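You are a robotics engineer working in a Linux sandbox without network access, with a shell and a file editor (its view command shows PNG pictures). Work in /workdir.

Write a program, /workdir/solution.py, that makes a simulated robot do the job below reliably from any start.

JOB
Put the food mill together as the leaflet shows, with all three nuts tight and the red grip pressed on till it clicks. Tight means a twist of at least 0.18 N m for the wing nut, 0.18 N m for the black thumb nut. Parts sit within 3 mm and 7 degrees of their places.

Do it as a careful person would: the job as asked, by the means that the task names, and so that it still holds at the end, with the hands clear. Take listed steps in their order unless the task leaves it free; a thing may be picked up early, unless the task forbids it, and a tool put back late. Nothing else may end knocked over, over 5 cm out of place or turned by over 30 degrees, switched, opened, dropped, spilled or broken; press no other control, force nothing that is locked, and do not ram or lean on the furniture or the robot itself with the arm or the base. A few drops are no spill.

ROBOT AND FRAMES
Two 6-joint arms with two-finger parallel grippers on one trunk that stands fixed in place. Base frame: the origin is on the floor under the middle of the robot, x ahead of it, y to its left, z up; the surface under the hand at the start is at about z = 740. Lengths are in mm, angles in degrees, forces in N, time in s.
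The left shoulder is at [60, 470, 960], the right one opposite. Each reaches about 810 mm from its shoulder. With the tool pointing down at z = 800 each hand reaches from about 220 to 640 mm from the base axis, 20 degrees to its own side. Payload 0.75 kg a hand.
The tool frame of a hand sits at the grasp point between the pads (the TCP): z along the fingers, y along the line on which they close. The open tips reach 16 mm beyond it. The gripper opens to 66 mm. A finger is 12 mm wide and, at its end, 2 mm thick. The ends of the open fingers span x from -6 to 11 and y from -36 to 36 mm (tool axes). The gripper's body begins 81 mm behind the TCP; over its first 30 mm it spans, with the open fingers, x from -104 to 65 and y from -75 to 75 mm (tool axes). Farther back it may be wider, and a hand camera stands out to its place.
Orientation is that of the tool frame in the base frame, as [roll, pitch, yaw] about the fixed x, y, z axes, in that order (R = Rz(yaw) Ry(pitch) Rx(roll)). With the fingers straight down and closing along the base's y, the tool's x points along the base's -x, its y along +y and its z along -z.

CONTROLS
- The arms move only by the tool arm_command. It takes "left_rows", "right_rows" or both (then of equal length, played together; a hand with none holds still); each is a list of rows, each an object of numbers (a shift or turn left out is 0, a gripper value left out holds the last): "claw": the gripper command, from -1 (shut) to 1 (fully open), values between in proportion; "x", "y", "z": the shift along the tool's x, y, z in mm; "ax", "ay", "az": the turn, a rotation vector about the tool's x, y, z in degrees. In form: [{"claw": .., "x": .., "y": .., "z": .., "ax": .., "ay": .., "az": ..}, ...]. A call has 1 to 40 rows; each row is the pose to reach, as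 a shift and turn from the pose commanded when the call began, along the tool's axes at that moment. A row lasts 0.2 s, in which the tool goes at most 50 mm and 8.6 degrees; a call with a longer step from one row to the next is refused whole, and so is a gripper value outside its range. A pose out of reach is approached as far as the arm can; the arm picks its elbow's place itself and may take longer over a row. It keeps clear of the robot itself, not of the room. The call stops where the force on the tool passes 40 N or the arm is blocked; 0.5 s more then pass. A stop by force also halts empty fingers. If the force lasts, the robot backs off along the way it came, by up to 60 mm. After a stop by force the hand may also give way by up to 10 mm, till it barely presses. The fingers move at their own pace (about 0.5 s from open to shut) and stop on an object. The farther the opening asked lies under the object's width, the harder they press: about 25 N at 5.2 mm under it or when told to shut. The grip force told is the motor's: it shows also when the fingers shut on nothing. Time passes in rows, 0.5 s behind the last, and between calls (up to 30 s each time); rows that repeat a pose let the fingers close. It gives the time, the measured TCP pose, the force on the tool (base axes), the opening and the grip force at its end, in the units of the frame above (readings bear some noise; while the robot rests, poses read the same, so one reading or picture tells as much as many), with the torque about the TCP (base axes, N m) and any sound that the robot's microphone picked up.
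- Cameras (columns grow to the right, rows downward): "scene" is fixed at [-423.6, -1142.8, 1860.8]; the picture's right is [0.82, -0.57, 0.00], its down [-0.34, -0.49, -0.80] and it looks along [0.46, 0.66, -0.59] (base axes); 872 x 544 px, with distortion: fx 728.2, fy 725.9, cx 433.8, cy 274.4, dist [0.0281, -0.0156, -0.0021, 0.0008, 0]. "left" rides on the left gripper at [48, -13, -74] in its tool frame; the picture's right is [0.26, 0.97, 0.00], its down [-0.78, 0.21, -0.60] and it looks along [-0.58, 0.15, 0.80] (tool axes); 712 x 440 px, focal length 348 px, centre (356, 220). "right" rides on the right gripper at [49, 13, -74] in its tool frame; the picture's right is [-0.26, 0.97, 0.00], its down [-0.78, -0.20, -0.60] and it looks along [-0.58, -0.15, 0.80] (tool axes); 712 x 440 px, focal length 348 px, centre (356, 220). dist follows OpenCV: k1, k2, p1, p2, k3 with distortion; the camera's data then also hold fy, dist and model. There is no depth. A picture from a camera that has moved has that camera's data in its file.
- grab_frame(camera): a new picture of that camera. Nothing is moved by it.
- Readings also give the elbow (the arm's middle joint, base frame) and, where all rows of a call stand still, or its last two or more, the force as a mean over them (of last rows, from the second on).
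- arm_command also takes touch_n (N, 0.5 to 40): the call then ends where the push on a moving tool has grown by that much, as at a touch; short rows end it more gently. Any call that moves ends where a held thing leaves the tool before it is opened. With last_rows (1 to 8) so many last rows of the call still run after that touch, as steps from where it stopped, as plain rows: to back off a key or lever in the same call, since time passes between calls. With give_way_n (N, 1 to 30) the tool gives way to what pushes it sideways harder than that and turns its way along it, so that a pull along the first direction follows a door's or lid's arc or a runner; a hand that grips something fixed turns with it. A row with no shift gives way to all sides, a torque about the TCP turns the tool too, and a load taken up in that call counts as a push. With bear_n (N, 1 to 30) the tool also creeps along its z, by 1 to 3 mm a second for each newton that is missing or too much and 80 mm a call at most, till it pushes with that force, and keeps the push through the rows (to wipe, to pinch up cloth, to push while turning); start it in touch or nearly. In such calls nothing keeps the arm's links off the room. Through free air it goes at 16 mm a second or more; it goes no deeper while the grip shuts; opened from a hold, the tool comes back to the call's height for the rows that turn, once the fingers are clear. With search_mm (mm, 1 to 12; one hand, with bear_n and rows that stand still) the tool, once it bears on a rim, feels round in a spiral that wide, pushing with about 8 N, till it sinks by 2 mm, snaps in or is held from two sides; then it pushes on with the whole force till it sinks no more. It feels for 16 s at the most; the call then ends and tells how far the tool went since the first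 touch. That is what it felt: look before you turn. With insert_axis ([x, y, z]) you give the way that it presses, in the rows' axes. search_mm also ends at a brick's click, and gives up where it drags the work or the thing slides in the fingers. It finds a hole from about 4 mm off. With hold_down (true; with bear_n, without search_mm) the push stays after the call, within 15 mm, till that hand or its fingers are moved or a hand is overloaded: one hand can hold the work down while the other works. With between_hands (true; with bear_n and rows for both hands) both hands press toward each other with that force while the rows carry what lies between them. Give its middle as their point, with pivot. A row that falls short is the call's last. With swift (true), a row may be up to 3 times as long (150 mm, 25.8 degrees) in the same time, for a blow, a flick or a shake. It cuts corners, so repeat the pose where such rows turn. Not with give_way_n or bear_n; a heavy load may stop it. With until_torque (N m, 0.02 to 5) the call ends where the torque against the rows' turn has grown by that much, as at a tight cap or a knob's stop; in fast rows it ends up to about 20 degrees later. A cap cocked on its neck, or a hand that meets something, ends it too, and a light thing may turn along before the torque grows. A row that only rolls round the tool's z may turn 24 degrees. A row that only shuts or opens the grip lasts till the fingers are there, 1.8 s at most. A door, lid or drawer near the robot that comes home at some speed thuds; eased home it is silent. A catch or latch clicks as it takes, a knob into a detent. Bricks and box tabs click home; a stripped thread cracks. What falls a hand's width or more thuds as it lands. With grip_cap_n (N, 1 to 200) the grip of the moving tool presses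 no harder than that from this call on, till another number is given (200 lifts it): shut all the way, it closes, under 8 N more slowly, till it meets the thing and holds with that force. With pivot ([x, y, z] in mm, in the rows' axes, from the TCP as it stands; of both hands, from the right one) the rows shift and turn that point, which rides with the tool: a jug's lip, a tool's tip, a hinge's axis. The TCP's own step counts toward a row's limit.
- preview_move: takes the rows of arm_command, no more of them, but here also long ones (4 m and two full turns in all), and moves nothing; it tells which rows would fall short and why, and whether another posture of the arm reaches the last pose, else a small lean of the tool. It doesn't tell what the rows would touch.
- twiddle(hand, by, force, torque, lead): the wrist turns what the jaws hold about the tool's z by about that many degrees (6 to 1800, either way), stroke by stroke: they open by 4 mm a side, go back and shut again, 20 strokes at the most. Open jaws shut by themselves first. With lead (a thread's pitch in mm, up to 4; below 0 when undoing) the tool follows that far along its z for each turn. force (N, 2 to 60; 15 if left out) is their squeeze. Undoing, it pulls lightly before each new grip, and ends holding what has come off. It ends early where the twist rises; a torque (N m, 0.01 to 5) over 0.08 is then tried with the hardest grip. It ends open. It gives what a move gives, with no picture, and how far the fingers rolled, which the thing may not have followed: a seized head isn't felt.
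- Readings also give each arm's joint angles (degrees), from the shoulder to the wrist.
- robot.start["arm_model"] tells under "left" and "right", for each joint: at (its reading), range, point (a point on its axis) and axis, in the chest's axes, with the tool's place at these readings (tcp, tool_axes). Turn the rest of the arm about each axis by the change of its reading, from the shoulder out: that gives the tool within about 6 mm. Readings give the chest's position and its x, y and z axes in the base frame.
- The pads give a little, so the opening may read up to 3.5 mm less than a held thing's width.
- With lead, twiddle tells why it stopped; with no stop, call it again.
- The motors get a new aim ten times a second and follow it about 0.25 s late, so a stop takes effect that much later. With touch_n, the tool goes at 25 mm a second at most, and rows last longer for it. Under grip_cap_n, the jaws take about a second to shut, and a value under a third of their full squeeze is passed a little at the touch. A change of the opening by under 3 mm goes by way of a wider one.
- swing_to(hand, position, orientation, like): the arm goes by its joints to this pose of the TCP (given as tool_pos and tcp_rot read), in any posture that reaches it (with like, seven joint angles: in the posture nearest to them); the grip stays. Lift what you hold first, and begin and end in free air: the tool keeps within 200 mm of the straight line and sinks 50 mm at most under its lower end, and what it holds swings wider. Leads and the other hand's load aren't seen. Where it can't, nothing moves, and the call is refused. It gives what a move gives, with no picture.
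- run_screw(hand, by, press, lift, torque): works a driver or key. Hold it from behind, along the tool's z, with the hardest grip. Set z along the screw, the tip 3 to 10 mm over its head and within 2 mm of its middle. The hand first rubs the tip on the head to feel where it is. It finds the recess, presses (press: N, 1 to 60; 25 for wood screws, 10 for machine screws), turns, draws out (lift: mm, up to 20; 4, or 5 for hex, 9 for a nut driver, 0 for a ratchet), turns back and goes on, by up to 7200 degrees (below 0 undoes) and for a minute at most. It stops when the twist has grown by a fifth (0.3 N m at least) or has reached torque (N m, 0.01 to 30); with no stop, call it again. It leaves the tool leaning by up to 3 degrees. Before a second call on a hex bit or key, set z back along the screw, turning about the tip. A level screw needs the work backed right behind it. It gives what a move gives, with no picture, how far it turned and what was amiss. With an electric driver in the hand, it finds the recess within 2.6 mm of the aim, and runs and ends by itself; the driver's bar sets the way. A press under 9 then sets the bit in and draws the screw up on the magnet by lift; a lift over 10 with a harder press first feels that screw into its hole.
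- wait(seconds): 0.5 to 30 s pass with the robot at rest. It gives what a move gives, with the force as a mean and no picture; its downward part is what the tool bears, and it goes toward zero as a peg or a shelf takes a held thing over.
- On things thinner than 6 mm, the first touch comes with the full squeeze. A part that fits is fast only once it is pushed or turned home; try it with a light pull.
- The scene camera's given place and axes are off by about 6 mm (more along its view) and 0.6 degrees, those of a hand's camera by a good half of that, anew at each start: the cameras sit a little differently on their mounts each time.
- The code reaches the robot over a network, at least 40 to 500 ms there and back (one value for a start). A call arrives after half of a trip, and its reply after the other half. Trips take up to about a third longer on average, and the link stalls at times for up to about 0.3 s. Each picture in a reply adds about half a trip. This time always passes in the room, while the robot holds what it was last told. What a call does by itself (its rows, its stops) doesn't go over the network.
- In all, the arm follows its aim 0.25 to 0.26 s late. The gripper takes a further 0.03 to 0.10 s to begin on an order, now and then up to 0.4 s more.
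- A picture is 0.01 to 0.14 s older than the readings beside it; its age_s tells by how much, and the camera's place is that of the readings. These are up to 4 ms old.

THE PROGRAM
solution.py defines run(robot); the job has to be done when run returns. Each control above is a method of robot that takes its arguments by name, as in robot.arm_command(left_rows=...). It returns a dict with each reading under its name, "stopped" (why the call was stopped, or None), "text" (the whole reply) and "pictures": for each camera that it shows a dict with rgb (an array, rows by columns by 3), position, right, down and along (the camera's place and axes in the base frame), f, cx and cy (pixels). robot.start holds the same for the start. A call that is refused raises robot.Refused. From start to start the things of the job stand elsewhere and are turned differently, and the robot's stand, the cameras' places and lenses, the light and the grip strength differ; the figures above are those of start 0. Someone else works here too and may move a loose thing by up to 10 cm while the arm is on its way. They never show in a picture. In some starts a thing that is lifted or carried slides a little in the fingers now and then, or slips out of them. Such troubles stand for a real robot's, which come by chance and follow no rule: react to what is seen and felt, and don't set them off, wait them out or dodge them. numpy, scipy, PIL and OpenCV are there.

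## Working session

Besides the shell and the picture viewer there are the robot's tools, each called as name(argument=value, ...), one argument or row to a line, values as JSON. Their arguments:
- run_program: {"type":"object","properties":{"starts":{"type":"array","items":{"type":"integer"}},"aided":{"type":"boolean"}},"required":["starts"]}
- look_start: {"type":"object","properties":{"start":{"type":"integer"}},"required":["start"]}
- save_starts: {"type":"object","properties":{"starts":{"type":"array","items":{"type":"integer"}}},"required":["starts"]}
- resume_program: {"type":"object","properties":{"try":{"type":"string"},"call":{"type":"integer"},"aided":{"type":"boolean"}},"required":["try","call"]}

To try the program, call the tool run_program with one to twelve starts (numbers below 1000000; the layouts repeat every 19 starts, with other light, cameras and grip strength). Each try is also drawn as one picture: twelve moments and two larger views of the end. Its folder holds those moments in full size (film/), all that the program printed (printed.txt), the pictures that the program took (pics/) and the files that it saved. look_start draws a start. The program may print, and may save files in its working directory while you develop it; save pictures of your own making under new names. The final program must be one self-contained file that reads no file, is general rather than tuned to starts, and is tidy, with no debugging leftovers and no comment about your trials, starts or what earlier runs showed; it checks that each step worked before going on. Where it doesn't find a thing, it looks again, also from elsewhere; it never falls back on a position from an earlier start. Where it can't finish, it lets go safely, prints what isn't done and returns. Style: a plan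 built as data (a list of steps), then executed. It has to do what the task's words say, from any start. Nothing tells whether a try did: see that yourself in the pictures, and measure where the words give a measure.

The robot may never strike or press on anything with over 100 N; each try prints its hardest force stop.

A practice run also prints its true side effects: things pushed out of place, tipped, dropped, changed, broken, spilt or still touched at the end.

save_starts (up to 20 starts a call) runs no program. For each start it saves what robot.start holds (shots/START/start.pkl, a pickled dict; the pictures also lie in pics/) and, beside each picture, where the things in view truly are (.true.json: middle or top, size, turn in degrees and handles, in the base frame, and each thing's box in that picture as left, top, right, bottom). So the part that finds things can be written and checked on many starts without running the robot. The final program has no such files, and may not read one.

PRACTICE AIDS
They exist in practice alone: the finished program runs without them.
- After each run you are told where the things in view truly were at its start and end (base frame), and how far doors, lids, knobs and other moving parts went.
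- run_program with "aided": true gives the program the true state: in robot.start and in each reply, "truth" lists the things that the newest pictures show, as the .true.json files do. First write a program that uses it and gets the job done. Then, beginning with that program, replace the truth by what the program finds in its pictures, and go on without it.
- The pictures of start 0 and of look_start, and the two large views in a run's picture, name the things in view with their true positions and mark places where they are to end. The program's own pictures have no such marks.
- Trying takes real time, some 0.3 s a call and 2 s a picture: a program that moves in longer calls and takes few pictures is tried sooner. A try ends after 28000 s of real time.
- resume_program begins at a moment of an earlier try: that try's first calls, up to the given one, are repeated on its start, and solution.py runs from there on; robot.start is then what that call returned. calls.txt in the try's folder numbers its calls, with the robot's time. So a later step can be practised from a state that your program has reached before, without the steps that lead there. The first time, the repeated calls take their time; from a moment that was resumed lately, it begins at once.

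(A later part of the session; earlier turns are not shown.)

```bash
cd /workdir && cat src/c_vision.py src/e_survey.py
```

```text
# ---------------------------------------------------------------- pictures

Outline = namedtuple("Outline", "points pixels normals lengths")
Fit = namedtuple("Fit", "pose share length")
SLOPE_UNIT = 4096


def sampled(image, pixels):
    pixels = pixels.astype(np.float32)
    return cv2.remap(image, pixels[..., 0], pixels[..., 1], cv2.INTER_LINEAR, borderMode=cv2.BORDER_REPLICATE)


def grown(mask, pixels):
    kernel = cv2.getStructuringElement(cv2.MORPH_ELLIPSE, (2 * abs(pixels) + 1,) * 2)
    return (cv2.dilate if pixels > 0 else cv2.erode)(mask.astype(np.uint8), kernel) > 0


class View:
    """A picture of a hand camera, with the arm's readings at that moment."""

    def __init__(self, picture, arm):
        self.rgb, self.arm, self.joints, self.opening = picture["rgb"], arm, arm.joints(), arm.opening
        self.focal, self.centre = picture["f"], np.array([picture["cx"], picture["cy"]]) - 0.5
        if "dist" in picture:
            old, new = (np.array([[self.focal, 0, self.centre[0]], [0, fy, self.centre[1]], Z])
                        for fy in (picture.get("fy", self.focal), self.focal))
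            self.rgb = cv2.undistort(self.rgb, old, np.array(picture["dist"], float), None, new)
        colours = self.colours(0.6)
        self.slopes = [np.int16(cv2.Sobel(colours, -1, *order, scale=SLOPE_UNIT / 8)) for order in ((1, 0), (0, 1))]
        self.slack, self.play = np.zeros(6), np.zeros(3)
        self.edge_maps = {}
        self.place()

    def colours(self, blur=1.0):
        """Brightness, warmth (red over blue) and the lack of green, all as logarithms."""
        light = cv2.log(cv2.GaussianBlur(self.rgb.astype(np.float32), (0, 0), blur) + 25)
        return cv2.transform(light, np.array([[1 / 3, 1 / 3, 1 / 3], [1, 0, -1], [0.5, -1, 0.5]]))

    @cached_property
    def red(self):
        _, warmth, magenta = cv2.split(self.colours())
        return warmth / 2 + magenta > 0.6

    @cached_property
    def grounds(self):
        """Where the picture shows bare wood, and where a blue board (the floor is blue too, but dark)."""
        brightness, warmth, _ = cv2.split(self.colours())
        wood = (warmth > 0.33) & ~self.red
        level = np.median(brightness[wood]) if wood.any() else 5.3
        return grown(wood, -1), grown((warmth < -0.22) & (brightness - warmth / 2 > level - 0.3), -2)

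    @cached_property
    def borders(self):
        wood, board = self.grounds
        return cv2.GaussianBlur(np.uint8(255) * (grown(wood, 4) & grown(board, 5)), (0, 0), 2)

    def place(self):
        """Takes over the arm's newest calibration."""
        self.tool = nudged(self.arm.tool_at(self.joints), self.slack)
        self.camera = self.tool @ self.arm.mount()
        self.eye = self.camera[:3, 3]
        self.masked = grown(self.silhouette(fingers(self.tool, self.opening)), 3)

    def move(self, change):
        self.slack = difference(change @ self.tool, self.arm.tool_at(self.joints))
        self.place()

    def project(self, points):
        local = (points - self.eye) @ self.camera[:3, :3]
        return local[..., :2] / np.maximum(local[..., 2:], 2) * self.focal + self.centre

    def scale(self, point):
        """Pixels to a millimetre at that point."""
        return self.focal / max((point - self.eye) @ self.camera[:3, 2], 50)

    def silhouette(self, things):
        mask = np.zeros(self.rgb.shape[:2], np.uint8)
        for shape, pose in things:
            for solid in shape.solids:
                pixels = self.project(apply(pose, solid.corners)).clip(-8000, 8000)
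                cv2.fillConvexPoly(mask, cv2.convexHull(np.rint(pixels * 4).astype(np.int32)), 1, shift=2)
        return mask > 0

    def cover(self, things):
        """Keeps what these things cover out of all further fits."""
        self.masked = self.masked | grown(self.silhouette(things), 2)

    def shows(self, points, past_fingers=True):
        pixels = np.rint(self.project(points)).astype(int)
        shown = ((pixels > 2) & (pixels < np.array(self.rgb.shape[1::-1]) - 3)).all(-1)
        shown &= (points - self.eye) @ self.camera[:3, 2] > 15
        if past_fingers:
            shown[shown] = ~self.masked[pixels[shown][:, 1], pixels[shown][:, 0]]
        return shown

    def outline(self, shape, pose, others=(), past_fingers=True):
        """The edges of a shape that this picture should show."""
        index = shape.visible(apply(inverse(pose), self.eye))
        index = index[self.shows(apply(pose, shape.points[index]), past_fingers)]
        points = apply(pose, shape.points[index])
        free = ~hidden(points, self.eye, others)
        index, points = index[free], points[free]
        pixels = self.project(points)
        along = self.project(points + shape.steps[index] @ pose[:3, :3].T) - pixels
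        return Outline(points, pixels, unit(along)[:, ::-1] * (1, -1), np.linalg.norm(along, axis=1))

    def seek_border(self, outline, reach):
        """For each outline point: how far along its normal a board borders on wood, and how clearly."""
        steps = np.arange(-2.5 * reach, 2.5 * reach, 1.5)
        clear = sampled(self.borders, outline.pixels[:, None] + steps[:, None] * outline.normals[:, None]) / 255
        best = (clear * np.exp(-steps ** 2 / (2 * reach ** 2))).argmax(1)
        return steps[best], clear[np.arange(len(best)), best]

    def seek_edge(self, outline, reach):
        """For each outline point: how far along its normal the best edge lies, and how clear that is."""
        steps = np.linspace(-1, 1, 2 * int(np.ceil(5 * min(reach, 8) + 2)) + 1) * (2.5 * reach + 1)
        normals = np.float32(outline.normals[:, None] / SLOPE_UNIT)
        pixels = outline.pixels[:, None] + steps[:, None] * outline.normals[:, None]
        dx, dy = (sampled(slope, pixels) for slope in self.slopes)
        across = np.linalg.norm(dx * normals[..., :1] + dy * normals[..., 1:], axis=-1)
        lengthwise = np.linalg.norm(dx * normals[..., 1:] - dy * normals[..., :1], axis=-1)
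        strength = np.maximum(across - lengthwise, 0)[:, 1:-1] ** 2
        across = cv2.GaussianBlur(across, (5, 1), 0.9)
        before, here, after = across[:, :-2], across[:, 1:-1], across[:, 2:]
        clear = ((here >= before) & (here > after)) * strength / (strength + (0.025 + 0.004 * reach) ** 2)
        best = (clear * np.exp(-steps[1:-1] ** 2 / (2 * reach ** 2))).argmax(1)
        at = np.arange(len(best)), best
        fine = (before[at] - after[at]) / np.minimum(before[at] - 2 * here[at] + after[at], -1e-9) / 2
        return steps[best + 1] + fine.clip(-1, 1) * (steps[1] - steps[0]), clear[at]

    def measure(self, outline, origin, reach, by_colour=False):
        """Normal equations for a small move of the outline about origin, with its length and matched length."""
        if len(outline.points) < 3:
            return np.zeros((6, 6)), np.zeros(6), np.zeros(2)
        miss, clear = (self.seek_border if by_colour else self.seek_edge)(outline, reach)
        weight = clear * np.minimum(outline.lengths, 6) / (3 * reach ** 2) / (1 + (miss / (0.6 * reach)) ** 2) ** 2
        local = (outline.points - self.eye) @ self.camera[:3, :3]
        slope = np.c_[outline.normals, -(outline.normals * local[:, :2]).sum(1) / local[:, 2]]
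        slope = slope * self.focal / local[:, 2:] @ self.camera[:3, :3].T
        slope = np.hstack([slope, np.cross(outline.points - origin, slope)])
        matched = outline.lengths @ (clear * np.exp(-(miss / np.maximum(1.2, 0.4 * self.focal / local[:, 2])) ** 4))
        return slope.T @ (slope * weight[:, None]), slope.T @ (weight * miss), np.array([outline.lengths.sum(), matched])

    def edge_map(self, blur):
        """Edge strength by direction, spread by some pixels: for trying many poses quickly."""
        if blur not in self.edge_maps:
            dx, dy = (np.float32(slope) / SLOPE_UNIT for slope in self.slopes)
            xx, xy, yy = (cv2.transform(term, np.ones((1, 3))) for term in (dx * dx, dx * dy, dy * dy))
            maps = []
            for angle in np.arange(8) * np.pi / 4:
                leaning = float(np.cos(angle)) * (xx - yy) + float(2 * np.sin(angle)) * xy
                across, lengthwise = (cv2.sqrt(abs(xx + yy + way * leaning) / 2) for way in (1, -1))
                strength = np.maximum(across - 1.3 * lengthwise, 0) ** 2
                strength = cv2.dilate(np.uint8(255 * strength / (strength + 0.04 ** 2)) * ~self.masked, np.ones((blur, blur)))
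                maps.append(cv2.GaussianBlur(strength, (0, 0), blur / 2.5))
            self.edge_maps = {blur: np.array(maps)}
        return self.edge_maps[blur]

    def support(self, outline, shifts, edges):
        """For each shift of the outline: how long it shows, and how much of that lies on the edges of an edge map."""
        every = slice(None, None, len(outline.points) // 70 + 1)
        bins = np.rint(np.arctan2(outline.normals[every, 1], outline.normals[every, 0]) / (np.pi / 8)).astype(int) % 8
        x, y, depth = (np.float32(self.camera[:3, :3].T @ (outline.points[every] - self.eye).T)[:, None]
                       + np.float32(self.camera[:3, :3].T @ shifts.T)[..., None])
        height, width = self.masked.shape
        scale = np.float32(self.focal) / np.maximum(depth, 2)
        column, row = ((value * scale + np.float32(middle + 0.5)).clip(0, size - 1).astype(np.int32)
                       for value, middle, size in zip((x, y), self.centre, (width, height)))
        found = edges.take(np.int32(bins) * height * width + row * width + column)
        lengths = np.float32(outline.lengths[every] * every.step)
        return np.c_[np.float32(found > 0) @ lengths, np.float32(found) @ lengths / 255]


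def hidden(points, eye, others):
    covered = np.zeros(len(points), bool)
    for shape, pose in others:
        back = inverse(pose)
        covered |= shape.hides(apply(back, points), apply(back, eye), 0.5)
    return covered


def in_the_way(view, point, radius, others):
    """Those of the others that may hide a ball of that radius."""
    ray = view.eye - point

    def distance(middle):
        return np.linalg.norm(point + np.clip((middle - point) @ ray / (ray @ ray), 0, 1) * ray - middle)

    return [(shape, pose) for shape, pose in others if distance(apply(pose, shape.middle)) < radius + shape.radius]


def share(tally):
    """The part of an outline that was found; little is made of a short one."""
    return tally[..., 1] / (tally[..., 0] + 30)


def align(views, shape, pose, doubt, within, others=(), axes=np.eye(3), riders=()):
    """Fits a shape, and the riders that move with it, to the pictures, from a pose that is off by about `within` mm.

    doubt, given along `axes`, tells how freely it may shift and turn about its middle.
    Each view may show it shifted by that view's play.
    """
    start = centre = pose @ frame(shape.middle)
    members = [(member, inverse(start) @ place) for member, place in [(shape, pose), *riders]]
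    covers = [in_the_way(view, start[:3, 3], shape.radius + 3 * within, others) for view in views]
    prior = block_diag(np.kron(np.eye(2), axes) @ np.diag(doubt ** -2.0) @ np.kron(np.eye(2), axes.T), np.eye(3 * len(views)))
    plays = np.zeros((len(views), 3))
    for mm in [*np.geomspace(within, 0.35, 3 + int(2 * np.log(within / 0.35))), 0.35]:
        normal, pull, tally = prior, -prior @ np.r_[difference(centre, start), plays.ravel()], np.zeros(2)
        for number, (view, cover) in enumerate(zip(views, covers)):
            seen = frame(view.play * plays[number]) @ centre
            placed = [(member, seen @ local) for member, local in members]
            moves = np.eye(6, len(prior)) + np.r_[view.play, 0, 0, 0][:, None] * np.eye(6, len(prior), 6 + 3 * number)
            for k, member in enumerate(placed):
                outline = view.outline(*member, cover + placed[:k] + placed[k + 1:])
                scale = view.scale(outline.points.mean(0)) if len(outline.points) else 1
                matrix, vector, counts = view.measure(outline, seen[:3, 3], max(1.2, mm * scale))
                normal, pull, tally = normal + moves.T @ matrix @ moves, pull + vector @ moves, tally + counts
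        step = np.linalg.solve(normal, pull)
        centre, plays = nudged(centre, step[:6]), plays + step[6:].reshape(-1, 3)
    return Fit(centre @ members[0][1], share(tally), tally[0])


def grid(half, step, heights=(0,)):
    line = np.arange(-(half // step), half // step + 1) * step
    return np.array([(x, y, z) for x in line for y in line for z in heights], float)


def scan(views, shape, poses, shifts, step, keep, others=()):
    """The most promising of these poses, each at its best shift. The shifts lie `step` mm apart."""
    scores = np.zeros((len(poses), len(shifts), 2))
    middle = apply(poses[0], shape.middle) + shifts.mean(0)
    for view in views:
        blur = int(np.clip(step * view.scale(middle), 3, 13)) | 1
        cover = [(other, pose) for other, pose in others if hidden(middle + grid(30, 10), view.eye, [(other, pose)]).any()]
        shown = np.pad(~(view.masked | view.silhouette(cover))[1:-1, 1:-1], 1)
        edges = np.maximum(view.edge_map(blur), 1) * shown
        for score, pose in zip(scores, poses):
            score += view.support(view.outline(shape, pose, past_fingers=False), shifts, edges)
    scores = scores[..., 1] / (scores[..., 0] + 30 + 0.2 * scores[..., 0].max())
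    return [frame(shifts[scores[k].argmax()]) @ poses[k] for k in np.argsort(-scores.max(1))[:keep]]


def best_fit(fits, lead=0.0):
    """The best of the fits; the first has a lead over the others."""
    return max(fits, key=lambda fit: fit.share + lead * (fit is fits[0]))


# ---------------------------------------------------------------- calibration

@dataclass(eq=False)
class Thing:
    name: str
    kind: str
    pose: np.ndarray = None       # in the base frame; None while it is not found or is in a hand
    last_seen: np.ndarray = None
    fitted: bool = False          # whether it has its place in the mill

    @property
    def shape(self):
        return SHAPES[self.kind]

    @property
    def middle(self):
        return apply(self.pose, self.shape.middle)

    @property
    def span(self):
        """The heights of its lowest and its highest point."""
        return np.sort(apply(self.pose, self.shape.corners)[:, 2])[[0, -1]]


VIEW_DOUBT = spread(0.3, 0.07)
STANDING_DOUBT = spread((100, 100, 0.1), (0.03, 0.03, 30))


def stood(pose):
    return frame((*pose[:2, 3], TABLE_Z)) @ turn(Z, heading(pose[:3, 0]))


def scenery(things, but=()):
    return [(thing.shape, thing.pose) for thing in things if thing.pose is not None and thing not in but]


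def fit_mount(arm, views):
    """Shifts the camera on its mount till the fingers' contour lies round what is dark in all these views."""
    bright = np.percentile([view.rgb.max(2) for view in views], 80, axis=0).astype(np.uint8)
    dark = cv2.threshold(bright, 0, 1, cv2.THRESH_BINARY_INV | cv2.THRESH_OTSU)[1]
    for patch in cv2.findContours(dark, cv2.RETR_EXTERNAL, cv2.CHAIN_APPROX_SIMPLE)[0]:
        cv2.fillConvexPoly(dark, cv2.convexHull(patch), 1)
    outside = cv2.distanceTransform(1 - dark, cv2.DIST_L2, 5) - cv2.distanceTransform(dark, cv2.DIST_L2, 5)
    view = views[0]
    contour = np.vstack([view.outline(*finger, past_fingers=False).points for finger in fingers(view.tool, view.opening)])

    def misses(step):
        return np.r_[sampled(outside, view.project(contour - view.tool[:3, :3] @ step)[None])[0], step / 5]

    arm.errors[18:21] += least_squares(misses, np.zeros(3), lambda step: np.transpose(
        [misses(step + axis / 2) - misses(step - axis / 2) for axis in np.eye(3)]), loss="soft_l1").x
    for view in views:
        view.place()


def calibrate(arms, views, things, reaches, by_colour=False):
    """Fits the arms' errors and the poses of things that stand on the table to all views at once.

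    Returns how well each thing was matched.
    """
    doubts = [ARM_DOUBT] * len(arms) + [STANDING_DOUBT] * len(things) + [VIEW_DOUBT] * len(views)
    ends = np.cumsum([len(doubt) for doubt in doubts])
    slots = {owner: slice(end - len(doubt), end) for owner, doubt, end in zip([*arms, *things, *views], doubts, ends)}
    weights = np.concatenate(doubts) ** -2.0
    for reach in reaches:
        offsets = ([arm.errors for arm in arms] + [difference(thing.pose, stood(thing.pose)) for thing in things]
                   + [view.slack for view in views])
        normal, pull = np.diag(weights), -weights * np.concatenate(offsets)
        tallies = {thing: np.zeros(2) for thing in things}
        for view in views:
            hand, tool = fingers(view.tool, view.opening), view.tool[:3, 3]
            targets = [(None, *finger, [other]) for finger, other in zip(hand, hand[::-1])]
            targets += [(thing, thing.shape, thing.pose, scenery(things, but=[thing])) for thing in things]
            for thing, shape, pose, cover in targets:
                outline, middle = view.outline(shape, pose, cover, past_fingers=thing is not None), apply(pose, shape.middle)
                rows = np.zeros((6, len(weights)))
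                rows[:, slots[view.arm]][:, -6:] = -lever(middle - view.eye) @ np.kron(np.eye(2), view.tool[:3, :3])
                if thing is None:
                    matrix, vector, _ = view.measure(outline, middle, min(reach, 3))
                else:
                    matrix, vector, counts = view.measure(outline, middle, reach, by_colour)
                    tallies[thing] += counts
                    rows[:, slots[thing]] = lever(middle - pose[:3, 3])
                    rows[:, slots[view]] = -lever(middle - tool)
                    rows[:, slots[view.arm]] -= lever(middle - tool) @ view.arm.tool_slopes(view.joints)
                blur = np.linalg.inv(np.eye(6) + matrix * np.r_[[0.12] * 3, [0.15 / shape.radius] * 3] ** 2)
                normal += rows.T @ blur @ matrix @ rows
                pull += rows.T @ blur @ vector
        change = np.linalg.solve(normal, pull)
        for arm in arms:
            arm.errors = arm.errors + change[slots[arm]]
        for thing in things:
            thing.pose = nudged(thing.pose, change[slots[thing]])
        for view in views:
            view.slack = view.slack + change[slots[view]]
            view.place()
    return [share(tally) for tally in tallies.values()]


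# ---------------------------------------------------------------- finding things

CELL = 4.0
CELLS = np.stack(np.meshgrid(np.arange(180, 900, CELL), np.arange(-660, 660, CELL), indexing="ij"), -1)


def over_cells(z):
    return np.dstack([CELLS, np.broadcast_to(z, CELLS.shape[:2])])


def at_cells(values, points):
    index = np.rint((points[..., :2] - CELLS[0, 0]) / CELL).astype(int).clip(0, np.array(values.shape) - 1)
    return values[index[..., 0], index[..., 1]]


def distance_from(marked):
    return CELL * cv2.distanceTransform(np.uint8(~marked), cv2.DIST_L2, 5)


def painted(bodies, values):
    """Over the CELLS: the value of the last of these convex bodies that stands over each."""
    image = np.zeros(CELLS.shape[:2], np.float32)
    for corners, value in zip(bodies, values):
        cv2.fillConvexPoly(image, cv2.convexHull(np.int32(np.rint((corners[:, 1::-1] - CELLS[0, 0, ::-1]) / CELL))), value)
    return image


def footprint(things):
    return painted([apply(pose, shape.corners) for shape, pose in things], [1] * len(things)) > 0


def heights(things):
    solids = sorted((apply(pose, solid.corners) for shape, pose in things for solid in shape.solids), key=lambda c: c[:, 2].max())
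    return painted(solids, [corners[:, 2].max() for corners in solids]).clip(TABLE_Z)


def guess_board(views, side):
    """The place on this side where a board covers most blue and least wood."""
    cells = over_cells(TABLE_Z + BOARD_TOP)
    votes = sum(sampled(np.float32(view.grounds[1] - 0.5 * view.grounds[0]), view.project(cells)) * view.shows(cells) for view in views)
    offsets, found = np.mgrid[-50:51, -50:51].transpose(1, 2, 0) * CELL, []
    for yaw in range(0, 180, 6):
        inside = (abs(offsets @ turn(Z, yaw)[:2, :2]) < (105, 155)).all(-1)
        scores = cv2.filter2D(votes, -1, np.float32(inside), borderType=cv2.BORDER_CONSTANT) * (CELLS[..., 1] * side > 0)
        found.append((scores.max(), yaw, *CELLS.reshape(-1, 2)[scores.argmax()]))
    _, yaw, x, y = max(found)
    return frame((x, y, TABLE_Z)) @ turn(Z, yaw)


RIM = Shape(lines=[closed(ring(radius, RIM_Z, 64)) for radius in (93.3, 98)], masses=[lathe((20, 50), (20, 60))], spacing=5)
ON_TABLE = spread((20, 20, 0.7), (0.15, 0.15, 10))


def showing(views, point, count, others=()):
    """The views that show what lies round this point, the nearest first."""
    around = point + grid(15, 15)
    views = [view for view in views if (view.shows(around) & ~hidden(around, view.eye, others)).mean() > 0.7]
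    return sorted(views, key=lambda view: np.linalg.norm(view.eye - point))[:count]


def find_hopper(views, near, half):
    """The rim gives its place, the red handle its rough heading, and the fittings round the rim the fine one."""
    pose, = scan(views, RIM, [frame((*near, TABLE_Z))], grid(half, 5), 5, 1)
    pose = align(views, RIM, pose, ON_TABLE, 4).pose
    handle = np.linspace((125, 0, 108), (165, 0, 108), 5)
    handles = np.array([apply(pose @ turn(Z, yaw), handle) for yaw in range(0, 360, 2)])
    red = sum((sampled(np.float32(view.red), view.project(handles)) * view.shows(handles)).sum(1) for view in views)
    return fit_hopper(views, pose @ turn(Z, 2 * np.convolve(np.tile(red, 3), np.ones(5), "same")[180:360].argmax()), 4)


def fit_hopper(views, pose, within, others=()):
    shape, doubt = SHAPES["hopper"], spread((3 * within, 3 * within, 0.7), (0.2, 0.2, 1.5))
    first = align(views, shape, stood(pose), doubt, within, others)
    turned, = scan(views, FITTINGS, [first.pose @ turn(Z, yaw) for yaw in np.arange(-8, 8.1, 0.8)], np.zeros((1, 3)), 1.5, 1, others)
    second = align(views, shape, stood(turned), doubt, 1.2, others)
    return second if second.share > first.share + 0.004 else first


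def find_leaflet(views, others):
    poses = [frame((700, 0, TABLE_Z)) @ turn(Z, yaw) for yaw in range(-15, 16, 3)]
    shifts = grid(300, 8)
    found = scan(views, SHAPES["leaflet"], poses, shifts[abs(shifts[:, 0]) < 150], 8, 3, others)
    return max((align(views, SHAPES["leaflet"], pose, ON_TABLE, 8, others) for pose in found), key=lambda fit: fit.share * fit.length)


def ground(points, boards):
    """The height of the table, or of a board, under each point."""
    on_board = sum((abs(apply(inverse(pose), points)[..., :2]) < (105, 155)).all(-1) for _, pose in boards)
    return TABLE_Z + BOARD_TOP * (on_board > 0)


def clutter(views, boards, others):
    """Over the CELLS: how well the views agree that something lies there, and whether any shows it."""
    cells = over_cells(ground(over_cells(TABLE_Z), boards) + 5)
    odds, total = np.zeros((2, *CELLS.shape[:2]))
    for view in views:
        (brightness, warmth, _), on_board = cv2.split(view.colours()), view.silhouette(boards)
        odd = view.red.copy()
        for area, bare, way in zip((~on_board, on_board), view.grounds, (-1, 1)):
            if (area & bare).sum() > 300:
                odd |= area & ((way * (warmth - np.median(warmth[area & bare])) > 0.27)
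                               | (brightness < np.median(brightness[area & bare]) - 0.8))
        edge = grown(on_board, 3) & ~grown(on_board, -5)
        seen = 1 - (grown(view.silhouette(others), 3) | edge & ~grown(grown(odd, -2), 2))
        weight = view.shows(cells) * 1e7 / np.linalg.norm(cells - view.eye, axis=-1) ** 3
        odds += weight * sampled(np.float32(grown(odd, 1) * seen), view.project(cells))
        total += weight * sampled(np.float32(seen), view.project(cells))
    return odds / (total + 0.05), total > 0.1


def table_top(bare, leaflet):
    """The CELLS of the table, but for those under and behind the leaflet."""
    rows, columns = (np.flatnonzero(bare.sum(axis) * CELL > 150) for axis in (1, 0))
    top = np.zeros(bare.shape, bool)
    top[rows[0] + 1:rows[-1], columns[0] + 2:columns[-1] - 1] = True
    local = apply(inverse(leaflet), over_cells(TABLE_Z))
    return top & ((local[..., 0] < -4) | (abs(local[..., 1]) > 235))
```

```bash
cd /workdir && for f in runs/03[1-68]_*/trace.txt; do awk -v f=$(basename $(dirname $f)) '/\] take /{t=$0} /left the tool|is gone from/{ if (!(t in seen)) {seen[t]=1; print f, "|", substr(t,1,110), "|", substr($0,1,14)} }' $f; done | sed -E 's/  +/ /g' | cut -c1-170; echo; grep -c "\] take " runs/03[1-68]_*/trace.txt | awk -F: '{s+=$2} END{print s, "takes in", NR, "runs"}'
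```

```text
032_start63 | [ 180 316s] take bar right cost 1.2 hold 3.9 tilt 11->14 open 38/38 to [374.7 29.6 853.2] t0 | [ 188 330s] S
032_start90 | [ 81 165s] take disc left cost 0.2 hold 11 tilt 0->0 open 30/30 to [366.9 89. 784.8] t0 | [ 88 178s] S
033_start79 | [ 136 251s] take paddle left cost 0.2 hold 62 tilt 0->0 open 28/28 to [409.9 66.7 787.6] t0 | [ 145 268s] S
035_start121 | [ 66 130s] take crank right cost 1.0 hold 7 tilt 0->0 open 36/36 to [ 521. -166.7 749. ] t0 | [ 80 152s] S
035_start121 | [ 432 862s] take crank right cost 4.6 hold 12.5 tilt 35->35 open 36/36 to [397.9 48.6 865.4] t0 | [ 440 874s] S
035_start121 | [ 547 1100s] take crank left cost 7.7 hold 12.5 tilt 56->35 open 36/36 to [511. 119.1 864.6] t0 | [ 559 1123s] S
036_start123 | [ 378 782s] take crank right cost 4.0 hold 7 tilt 34->42 open 36/36 to [401.9 55.6 865. ] t0 | [ 386 797s] S
038_start169 | [ 419 1018s] take crank right cost 1.4 hold 7 tilt 21->21 open 36/36 to [365.2 61.1 865.1] t0 | [ 429 1037s] S
038_start169 | [ 485 1159s] take thumb nut right cost 0.7 hold 7.5 tilt 21->21 open 42/42 to [365.3 61.2 883.7] t0 | [ 570 1395s] S
038_start173 | [ 78 169s] take disc left cost 0.2 hold 11 tilt 2->0 open 30/30 to [359.4 58. 784.2] t0 | [ 87 182s] T

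854 takes in 84 runs
```

```bash
cd /workdir && show(){ awk -v a=$2 -v b=$3 '{n=substr($0,2,4)+0} n>=a && n<=b' runs/$1/trace.txt | grep -v "  low \| roll " | sed -E 's/  +/ /g; s/\[ /[/g' | cut -c1-170 | head -${4:-14}; echo; }; show 032_start63 180 215; show 032_start90 81 110; show 033_start79 136 170; show 038_start173 78 110; show 038_start169 419 460; show 038_start169 560 600
```

```text
[180 316s] locate bar [634.1 -330.2 748.4] t4 [1.7 0.5 0.5 0.3 0.5 -0.1] 0.72 0.72 0.44 0.72 0.71 0.72 len2043 | true-off [-0.6 5.8 1.3] tilt 4 z [740.0, 763.0]
[180 316s] take bar right cost 1.2 hold 3.9 tilt 11->14 open 38/38 to [374.7 29.6 853.2] t0
[183 323s] settle [-1. -0.6 -0.8]
[186 327s] grip o21.5 [-1.9 0.3 0.3 1.1 -0.4 -0.2] 0.76 0.85 0.68 0.73 len920
[188 330s] STOP stopped in row 1 (right hand): the held thing left the tool; the commanded pose is now the measured one
[188 330s] TROUBLE Slipped('something slipped out of the right hand') <command:780 <play:789 <w:2295 <follow:815 <travel:1285 <go:1298
[195 344s] mill True [0.1 -0.1 0.2 0.1 0.2 -0.8] 0.77 0.74 0.74 0.74 0.74 len3135
[195 344s] on mill paddle [-0.2 -0.1 0. 0. -0. 1.2] 0.55 0.55 0.55 0.55 len1405
[195 344s] SEARCH bar
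[201 357s] parallax 30
[201 357s] found [('bar', ([638.0, -343.0], 4)), ('crank', ([580.0, -175.0], 3)), ('grip', ([603.0, -81.0], 1)), ('thumb nut', ([460.0, -199.0], 2)), ('first wing nut', (
[205 364s] locate bar [638.1 -343.5 748.2] t4 False 0.56 0.56 0.49 0.56 0.77 0.75 len2214 | true-off [-1.6 5.5 1.1] tilt 4 z [740.0, 762.0]
[205 364s] take bar right cost 1.6 hold 3.9 tilt 11->14 open 38/38 to [375.3 29.4 853.5] t0
[208 370s] settle [-0.5 -0.9 -0.6]

[81 165s] locate disc [339.6 366.4 749.4] t0 [0.1 0.9 -0.2 -0.8 0. -1.1] 0.63 0.63 0.64 0.25 0.63 0.60 0.55 len2022 | true-off [2.6 2.4 0.9] tilt 0 z [749.0, 768.0]
[81 165s] take disc left cost 0.2 hold 11 tilt 0->0 open 30/30 to [366.9 89. 784.8] t0
[84 172s] settle [0.2 0.1 0.2]
[87 175s] grip o12.6 [-0.2 -0.1 0.1 0. -0. -0.1] 0.78 0.79 0.80 0.72 len727
[88 178s] STOP stopped in row 6 (left hand): the held thing left the tool; the commanded pose is now the measured one
[88 178s] TROUBLE Slipped('something slipped out of the left hand') <command:780 <play:789 <w:2295 <follow:815 <travel:1284 <go:1298
[93 187s] mill True [-0.9 0.6 0.3 0.5 0.3 0.1] 0.50 0.50 0.49 0.49 0.47 len6121
[93 187s] SEARCH disc
[97 196s] found [('disc', ([338.0, 366.0], 1)), ('paddle', ([588.0, 301.0], 0)), ('bar', ([623.0, -266.0], 3)), ('crank', ([293.0, -82.0], 11)), ('grip', ([411.0, -107.0]
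[101 203s] locate disc [337.5 366.7 749.5] t0 False 0.63 0.63 0.61 0.31 0.63 0.62 0.58 len2106 | true-off [1.5 2.7 1.1] tilt 0 z [749.0, 768.0]
[101 203s] take disc left cost 0.4 hold 11 tilt 7->7 open 30/30 to [366.3 89.2 785. ] t0
[104 210s] settle [0.3 0.3 0.6]
[107 213s] grip o13.0 [0. -0.1 -0.1 0.2 0. 0. ] 0.77 0.77 0.72 0.80 len753

[136 251s] locate paddle [519.6 458. 749.5] t0 [1.2 -0.4 0.5 0.3 -0. 0.9] 0.62 0.62 0.24 0.15 0.62 0.61 0.60 len2163 | true-off [1.6 0. 0.5] tilt 0 z [749.0, 851.0]
[136 251s] take paddle left cost 0.2 hold 62 tilt 0->0 open 28/28 to [409.9 66.7 787.6] t0
[140 261s] settle [-0.3 -0.2 -0.1]
[143 264s] grip o11.1 [-0.5 -0.3 0.1 -0.1 -0.2 0. ] 0.57 0.35 0.37 0.24 0.69 0.60 0.56 len1282
[145 268s] STOP stopped in row 1 (left hand): the held thing left the tool; the commanded pose is now the measured one
[145 268s] TROUBLE Slipped('something slipped out of the left hand') <command:781 <play:790 <w:2294 <follow:816 <travel:1286 <go:1299
[151 279s] mill True [-0.4 0.1 0. 0.3 -0.3 0.2] 0.70 0.63 0.53 0.64 0.58 len3888
[151 279s] SEARCH paddle
[156 289s] found [('paddle', ([514.0, 458.0], 0)), ('bar', ([479.0, -301.0], 3)), ('crank', ([542.0, -87.0], 0)), ('grip', ([289.0, 138.0], 1)), ('sleeve', ([649.0, 203.0
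[161 299s] locate paddle [514.4 457.8 749.3] t0 False 0.68 0.68 0.34 0.16 0.68 0.69 0.67 len2121 | true-off [1.4 0.8 0.3] tilt 0 z [749.0, 851.0]
[161 299s] take paddle left cost 0.3 hold 62 tilt 0->0 open 28/28 to [409.3 66.6 787.6] t0
[165 311s] settle [0.5 0.1 0.5]
[168 314s] grip o11.2 [-0. -0.1 -0. -0.1 0.4 0.1] 0.41 0.49 0.24 0.22 0.65 0.31 0.54 len1258

[78 169s] locate disc [361. 386.4 749.5] t2 [0.9 0.7 -0.4 -1.1 -1.2 -1.9] 0.87 0.87 0.25 0.87 0.87 0.87 0.77 len2012 | true-off [-2.2 2.7 1. ] tilt 0 z [749.0, 768.0]
[78 169s] take disc left cost 0.2 hold 11 tilt 2->0 open 30/30 to [359.4 58. 784.2] t0
[83 178s] settle [1. -0. 0.]
[87 182s] TROUBLE Slipped('the disc is gone from the fingers') <check_grip:1503 <w:2398 <take:1872 <take:2449 <put_on:2181 <carry_out:2323
[88 184s] STOP stopped in row 1 (left hand): the held thing left the tool; the commanded pose is now the measured one
[88 184s] TROUBLE Slipped('something slipped out of the left hand') <command:787 <play:796 <w:2398 <_myplay:2452 <follow:822 <travel:1312
[95 196s] mill True [-0.1 -0.2 0.8 0.2 -0.2 0.2] 0.65 0.64 0.61 0.65 0.65 len5337
[95 196s] SEARCH disc
[99 206s] found [('disc', ([359.0, 386.0], 1)), ('paddle', ([535.0, 243.0], 0)), ('bar', ([486.0, -396.0], 1)), ('crank', ([384.0, -290.0], 5)), ('grip', ([313.0, -306.0]
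[103 213s] locate disc [359.8 386.7 750.6] t0 False 0.75 0.75 0.15 0.75 0.75 0.76 0.56 len2033 | true-off [-1.2 2.7 2.2] tilt 0 z [749.0, 768.0]
[103 213s] take disc left cost 0.4 hold 11 tilt 7->7 open 30/30 to [359.2 57.6 785. ] t0
[107 220s] settle [-0.5 0.6 -1. ]

[419 1018s] locate crank [398.1 -148.2 748.7] t0 [-0.9 -1.5 -0.2 -0.5 -1.4 -0.2] 0.80 0.50 0.30 0.80 0.73 0.80 0.81 len1452 | true-off [7. -0.3 0. ] tilt 0 z [749.0, 773.
[419 1018s] take crank right cost 1.4 hold 7 tilt 21->21 open 36/36 to [365.2 61.1 865.1] t0
[423 1028s] settle [0.5 0.2 -0.3]
[427 1033s] grip o19.6 [-0.2 0.1 0.3 -0.4 -0.5 0.4] best 0.75 first 0.74 len840
[429 1037s] STOP stopped in row 1 (right hand): the held thing left the tool; the commanded pose is now the measured one
[429 1037s] TROUBLE Slipped('something slipped out of the right hand') <command:787 <play:796 <w:2398 <_myplay:2452 <follow:822 <travel:1313
[436 1052s] mill True [-0.8 -0. -0.4 -0.3 0.3 -0.1] 0.80 0.77 0.77 0.77 0.78 len4825
[436 1052s] on mill paddle [0.2 -0.7 -0. 0. 0. 0.7] best 0.63 len1231
[436 1052s] SEARCH crank
[442 1072s] found [('crank', ([398.0, -108.0], 1)), ('grip', ([482.0, -393.0], 0)), ('thumb nut', ([441.0, -114.0], 2))]
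[447 1082s] locate crank [397.3 -107.8 748.8] t0 False 0.81 0.39 0.25 0.81 0.81 0.80 0.82 len1500 | true-off [7.2 0.9 -0. ] tilt 0 z [749.0, 773.0]
[447 1082s] take crank right cost 1.9 hold 7 tilt 21->21 open 36/36 to [365.4 61. 864.6] t0
[453 1093s] settle [0.3 -0.2 -0.9]
[457 1098s] grip o19.3 [0.4 0.1 -0. -0.7 1.7 0.6] best 0.72 first 0.71 len847

[570 1395s] STOP stopped in row 7 (left hand): the held thing left the tool; the commanded pose is now the measured one
[570 1395s] TROUBLE Slipped('something slipped out of the left hand') <command:787 <roll:855 <w:2398 <screw_down:2224 <tighten:2270 <screw_on:2286
[581 1418s] mill True [12.3 -6.8 -0.2 0.3 0.1 -1.2] 0.81 0.06 0.77 0.77 0.76 len3935
[581 1418s] on mill crank [-0.3 0.8 0. 0.2 -0. 66. ] best 0.61 len821
[581 1418s] inspect thumb nut [0.3 0. -5. -0.4 -0.1 84.6] 0.77 0.76 len466 | true-off [6.7 1.5 0.3] tilt 1 z [878.0, 895.0]
[588 1439s] settle [-0.3 0.4 -0.3]
[591 1444s] track True [-0.7 1.3 0.5 -0.2 0.1 -0. ] z0.7 best 0.71 first 0.68 len1625
[591 1444s] on mill thumb nut [0.1 -0.3 0. 0. 0. 0. ] best 0.71 len361
[593 1449s] settle [0. -0.6 0.4]
```

```bash
cd /workdir && awk '{n=substr($0,2,4)+0} n>=505 && n<=625' runs/038_start169/trace.txt | grep -v "  low " | sed -E 's/  +/ /g; s/\[ /[/g' | cut -c1-130 | head -70
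```

```text
[507 1194s] settle [-0.4 0.3 -0.6]
[509 1198s] lower -> True -1.6 F [8.7 14.5 -2.9]
[510 1198s] grip o24.6 [0. -0. -0. 0. -0.1 -0. ] best 0.73 first 0.73 len304
[510 1198s] let go thumb nut [365.5 59.8 884.2] t0
[519 1220s] mill True [-0.8 0.3 -1.7 0. 0.4 -0.1] 0.76 0.72 0.70 0.70 0.72 len4134
[519 1220s] on mill crank [0.1 -0.5 -0. -0. 0. -0.2] best 0.54 len822
[519 1220s] inspect thumb nut [0.5 0.2 0.5 -0.4 -1. 150.4] 0.75 0.75 len511 | true-off [6.8 1.2 1.2] tilt 0 z [884.0, 901.0]
[523 1236s] settle [-0.9 -0.2 -0.4]
[526 1241s] track True [-0.5 1.9 -0.1 -0.3 -0.3 0.3] z0.5 best 0.73 first 0.66 len1599
[526 1241s] on mill thumb nut [0.2 -0.1 0. 0. 0. 0. ] best 0.77 len378
[528 1246s] settle [0.6 0. -0.4]
[531 1254s] roll 280 True z 157.8 o 24.6 T 0.02 F [-2.5 2.7 -0.9]
[533 1265s] roll 280 True z 157.5 o 24.7 T 0.03 F [2.1 -2.6 -0.1]
[535 1278s] roll 280 True z 157.8 o 25.1 T 0.02 F [2.4 -5. -0.6]
[537 1288s] roll 280 True z 158.2 o 25.0 T 0.00 F [1.5 -3.7 0. ]
[539 1302s] roll 280 True z 158.6 o 24.2 T -0.03 F [-2.5 1.6 -0.3]
[541 1316s] roll 280 True z 159.4 o 25.0 T 0.06 F [-3. 5.1 0.2]
[543 1329s] roll 280 True z 159.2 o 24.9 T 0.09 F [-4.4 5.1 0. ]
[545 1342s] roll 280 True z 158.7 o 24.4 T 0.06 F [-2.6 5.1 0. ]
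[547 1355s] roll 280 False z 159.0 o 24.3 T 0.01 F [1.4 -4.1 0.4]
[548 1357s] roll 5 True z 159.1 o 24.3 T -0.02 F [-2.7 2.5 1.1]
[549 1358s] roll 5 True z 159.0 o 24.3 T 0.17 F [4.5 -5.3 3.3]
[550 1360s] roll 5 True z 158.9 o 24.3 T 0.16 F [4.5 -5.8 2.6]
[551 1362s] roll 5 True z 158.9 o 24.3 T 0.16 F [5.1 -6.2 3. ]
[553 1369s] roll 5 True z 158.9 o 24.6 T 0.04 F [3.2 -5.4 3.2]
[554 1370s] roll 5 True z 158.7 o 24.3 T 0.16 F [3.9 -8.4 4.1]
[555 1372s] roll 5 True z 158.7 o 24.4 T 0.17 F [-2.1 2.9 -0.1]
[556 1373s] roll 5 True z 158.7 o 24.4 T 0.22 F [-1.1 1.6 1.1]
[557 1375s] roll 5 True z 158.7 o 24.4 T 0.21 F [-3.1 2.9 -0.1]
[558 1376s] roll 5 True z 158.7 o 24.4 T 0.17 F [-3.6 3.8 0. ]
[559 1378s] roll 5 True z 158.7 o 24.4 T 0.17 F [3.9 -5.9 3. ]
[560 1379s] roll 5 True z 158.6 o 24.4 T 0.18 F [5. -6. 3.1]
[561 1381s] roll 5 True z 158.5 o 24.5 T 0.23 F [3.8 -7. 3.3]
[562 1382s] roll 5 True z 158.5 o 24.5 T 0.23 F [0.1 -1.6 1.9]
[563 1384s] roll 5 True z 158.5 o 24.5 T 0.21 F [-1.1 -2.1 1.9]
[564 1385s] roll 5 True z 158.5 o 24.8 T 0.20 F [2.4 -6.8 3.5]
[565 1387s] roll 5 True z 158.6 o 24.2 T 0.11 F [-4.2 4.3 0. ]
[566 1388s] roll 5 True z 158.6 o 23.7 T 0.14 F [-4.1 2.1 2.4]
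[567 1390s] roll 5 True z 158.7 o 23.7 T 0.20 F [-4. 3.9 1.8]
[568 1391s] roll 5 True z 158.8 o 22.7 T 0.14 F [-4.4 2.3 1.9]
[569 1393s] roll 5 True z 159.1 o 21.7 T 0.09 F [-7.2 6.8 -0.1]
[570 1395s] STOP stopped in row 7 (left hand): the held thing left the tool; the commanded pose is now the measured one
[570 1395s] TROUBLE Slipped('something slipped out of the left hand') <command:787 <roll:855 <w:2398 <screw_down:2224 <tighten:227
[581 1418s] mill True [12.3 -6.8 -0.2 0.3 0.1 -1.2] 0.81 0.06 0.77 0.77 0.76 len3935
[581 1418s] on mill crank [-0.3 0.8 0. 0.2 -0. 66. ] best 0.61 len821
[581 1418s] inspect thumb nut [0.3 0. -5. -0.4 -0.1 84.6] 0.77 0.76 len466 | true-off [6.7 1.5 0.3] tilt 1 z [878.0, 895.0]
[588 1439s] settle [-0.3 0.4 -0.3]
[591 1444s] track True [-0.7 1.3 0.5 -0.2 0.1 -0. ] z0.7 best 0.71 first 0.68 len1625
[591 1444s] on mill thumb nut [0.1 -0.3 0. 0. 0. 0. ] best 0.71 len361
[593 1449s] settle [0. -0.6 0.4]
[596 1455s] roll 279 False z 159.1 o 25.0 T -0.02 F [2.1 -2.5 0.7]
[597 1457s] roll 5 True z 159.1 o 25.0 T 0.05 F [3.8 -5.7 1.1]
[598 1458s] roll 5 True z 159.0 o 25.0 T 0.11 F [5. -7.3 3.3]
[599 1460s] roll 5 True z 159.0 o 24.9 T 0.09 F [-3.6 4. -0.3]
[600 1461s] roll 5 True z 159.0 o 24.6 T 0.15 F [7.2 -10. 3.4]
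[601 1463s] roll 5 True z 159.0 o 24.6 T 0.20 F [6.7 -11.4 2.2]
[602 1464s] roll 5 True z 159.0 o 24.6 T 0.19 F [3.4 -5.4 0.7]
[603 1466s] roll 5 True z 159.0 o 24.6 T 0.28 F [3. -5.4 1.4]
[604 1467s] roll 5 True z 159.1 o 24.7 T 0.18 F [-1.4 0.5 0.3]
[605 1469s] roll 5 True z 158.9 o 24.6 T 0.11 F [-1. 1.1 2. ]
[606 1470s] roll 5 True z 159.0 o 24.3 T 0.14 F [-1.2 0.4 2.2]
[607 1472s] roll 5 True z 159.1 o 23.8 T 0.21 F [-5. 7.5 1.3]
[608 1473s] roll 5 True z 159.2 o 23.8 T 0.20 F [-4.3 5.1 0.9]
[609 1475s] roll 5 True z 159.3 o 23.4 T 0.19 F [0.1 0.7 2.5]
[610 1476s] roll 5 True z 159.3 o 23.4 T 0.21 F [0.3 -0.8 2.8]
[611 1478s] roll 5 True z 159.4 o 21.9 T 0.06 F [-6.3 8.1 1.2]
[612 1479s] roll 5 True z 159.6 o 21.4 T 0.14 F [0.4 1.2 4.1]
```

```bash
cd /workdir && awk '{n=substr($0,2,4)+0} n>=612 && n<=720' runs/038_start169/trace.txt | grep -v "  low " | sed -E 's/  +/ /g; s/\[ /[/g' | cut -c1-130 | head -60; cat runs/038_start169/printed.txt | head
```

```text
[612 1479s] roll 5 True z 159.6 o 21.4 T 0.14 F [0.4 1.2 4.1]
[626 1512s] mill True [2.7 -3.7 -0.1 0.1 -0.1 0.3] 0.79 0.24 0.71 0.71 0.71 len4029
[626 1512s] on mill crank [0.4 -0.4 -0. -0.2 -0.1 -76.1] best 0.55 len991
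[626 1512s] inspect thumb nut [-0.1 -0.6 -5.4 -0.9 -0.9 160.5] 0.74 0.75 len464 | true-off [7.2 2.3 1.3] tilt 0 z [878.0, 895.0]
[626 1512s] ==== 11 press the grip on (cpu 144)
[632 1529s] locate grip [481.8 -393.7 740. ] t0 [-0.5 -0.6 -0.4 0.3 0.4 -0.1] 0.73 0.21 0.19 0.73 0.72 0.72 0.73 len830 | true-off
[632 1529s] take grip right cost 0.2 hold 27 tilt 7->7 open 43/43 to [328.7 5.2 873.3] t0
[635 1537s] settle [-0.6 0.6 -0.4]
[639 1542s] grip o26.3 [0.1 0.4 -0.3 0.2 -1. -0. ] best 0.73 first 0.72 len487
[641 1548s] grip o26.3 [-0.4 -0.1 0.5 0. 0.9 -0. ] best 0.68 first 0.63 len505
[641 1548s] track True [0.2 -1. -0.4 0.1 -0. 0. ] z0.3 best 0.85 first 0.82 len1921
[641 1548s] on mill crank [-0.3 0.4 0. 0. -0. 0.2] best 0.54 len360
[644 1552s] grip o26.3 [0. 0. -0.3 0.1 -0.2 -0. ] best 0.67 first 0.66 len506
[644 1552s] track True [0.2 0. 2.6 0.2 -0.1 0.1] z2.8 best 0.81 first 0.79 len2197
[644 1552s] on mill crank [-0.1 -0.1 -0. -0. -0. 0.1] best 0.55 len211
[649 1559s] settle [0.5 0.5 -0.4]
[654 1569s] lower -> True 2.0 F [-2.1 -4.8 2.4]
[655 1569s] grip o26.3 [0.5 -0. -0.4 -0.2 2.7 0. ] best 0.69 first 0.65 len537
[655 1569s] on mill crank [0.1 -0.3 -0. -0. -0. 0.4] best 0.36 len163
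[656 1571s] press [328.4 1.1 876.8] t2.4 o26.3 F [-3.8 -6.3 2.9] [-0.2 0. -0. ]
[657 1572s] press [328.4 1.7 876.4] t2.4 o26.3 F [-1. -1.1 5. ] [-0.3 0.1 -0. ]
[658 1573s] press [328.5 2.2 875.9] t2.3 o26.3 F [-1.7 -2. 5.2] [-0.3 0.1 0. ]
[659 1574s] press [328.3 2.4 874.6] t2.3 o26.3 F [1.1 3.1 7.7] [-0.3 0.1 0. ]
[660 1575s] press [328.2 2.6 874.1] t2.2 o26.3 F [1.7 3.6 7. ] [-0.3 0.1 0. ]
[661 1576s] press [328.6 2.7 873.9] t2.1 o26.3 F [1.4 3.1 8.3] [-0.2 0.1 0. ]
[662 1577s] press [328.5 3. 873.4] t2.1 o26.3 F [1.6 3.2 10.4] [-0.2 0.1 0. ]
[663 1578s] press [327.9 3.2 872.6] t2.1 o26.3 F [-0.1 0.7 9.6] [-0.2 0.1 -0. ]
[664 1580s] press [327.7 3.7 872.5] t2.0 o26.3 F [-0.4 0.3 10.1] [-0.2 0.1 -0. ]
[665 1581s] press [327.2 4.2 872.4] t1.9 o26.3 F [1.1 3.2 15.4] [-0.3 0.1 0. ]
[666 1582s] heard: snap
[669 1588s] eased [327.2 1.9 876.8] F [-0.8 -2.1 -8.7]
[669 1588s] let go grip [327.2 1.9 876.8] t3
[679 1610s] mill True [-2.6 -2.5 -2.4 -0.3 0.4 0.2] 0.68 0.68 0.73 0.73 0.73 len3339
[679 1610s] on mill crank [0.4 -0.4 -0. -0. -0. -0.9] best 0.58 len652
[679 1610s] inspect grip [1.3 -0.1 -0.1 0.1 0.7 -179.5] 0.69 0.73 len646 | true-off [6.7 2.4 1.3] tilt 0 z [872.0, 910.0]
[679 1610s] ==== 12 take the hands away (cpu 152)
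set the crank on the square: something slipped out of the right hand
screw on the thumb nut: something slipped out of the left hand
DONE 681 calls 1619 s, cpu 152
```

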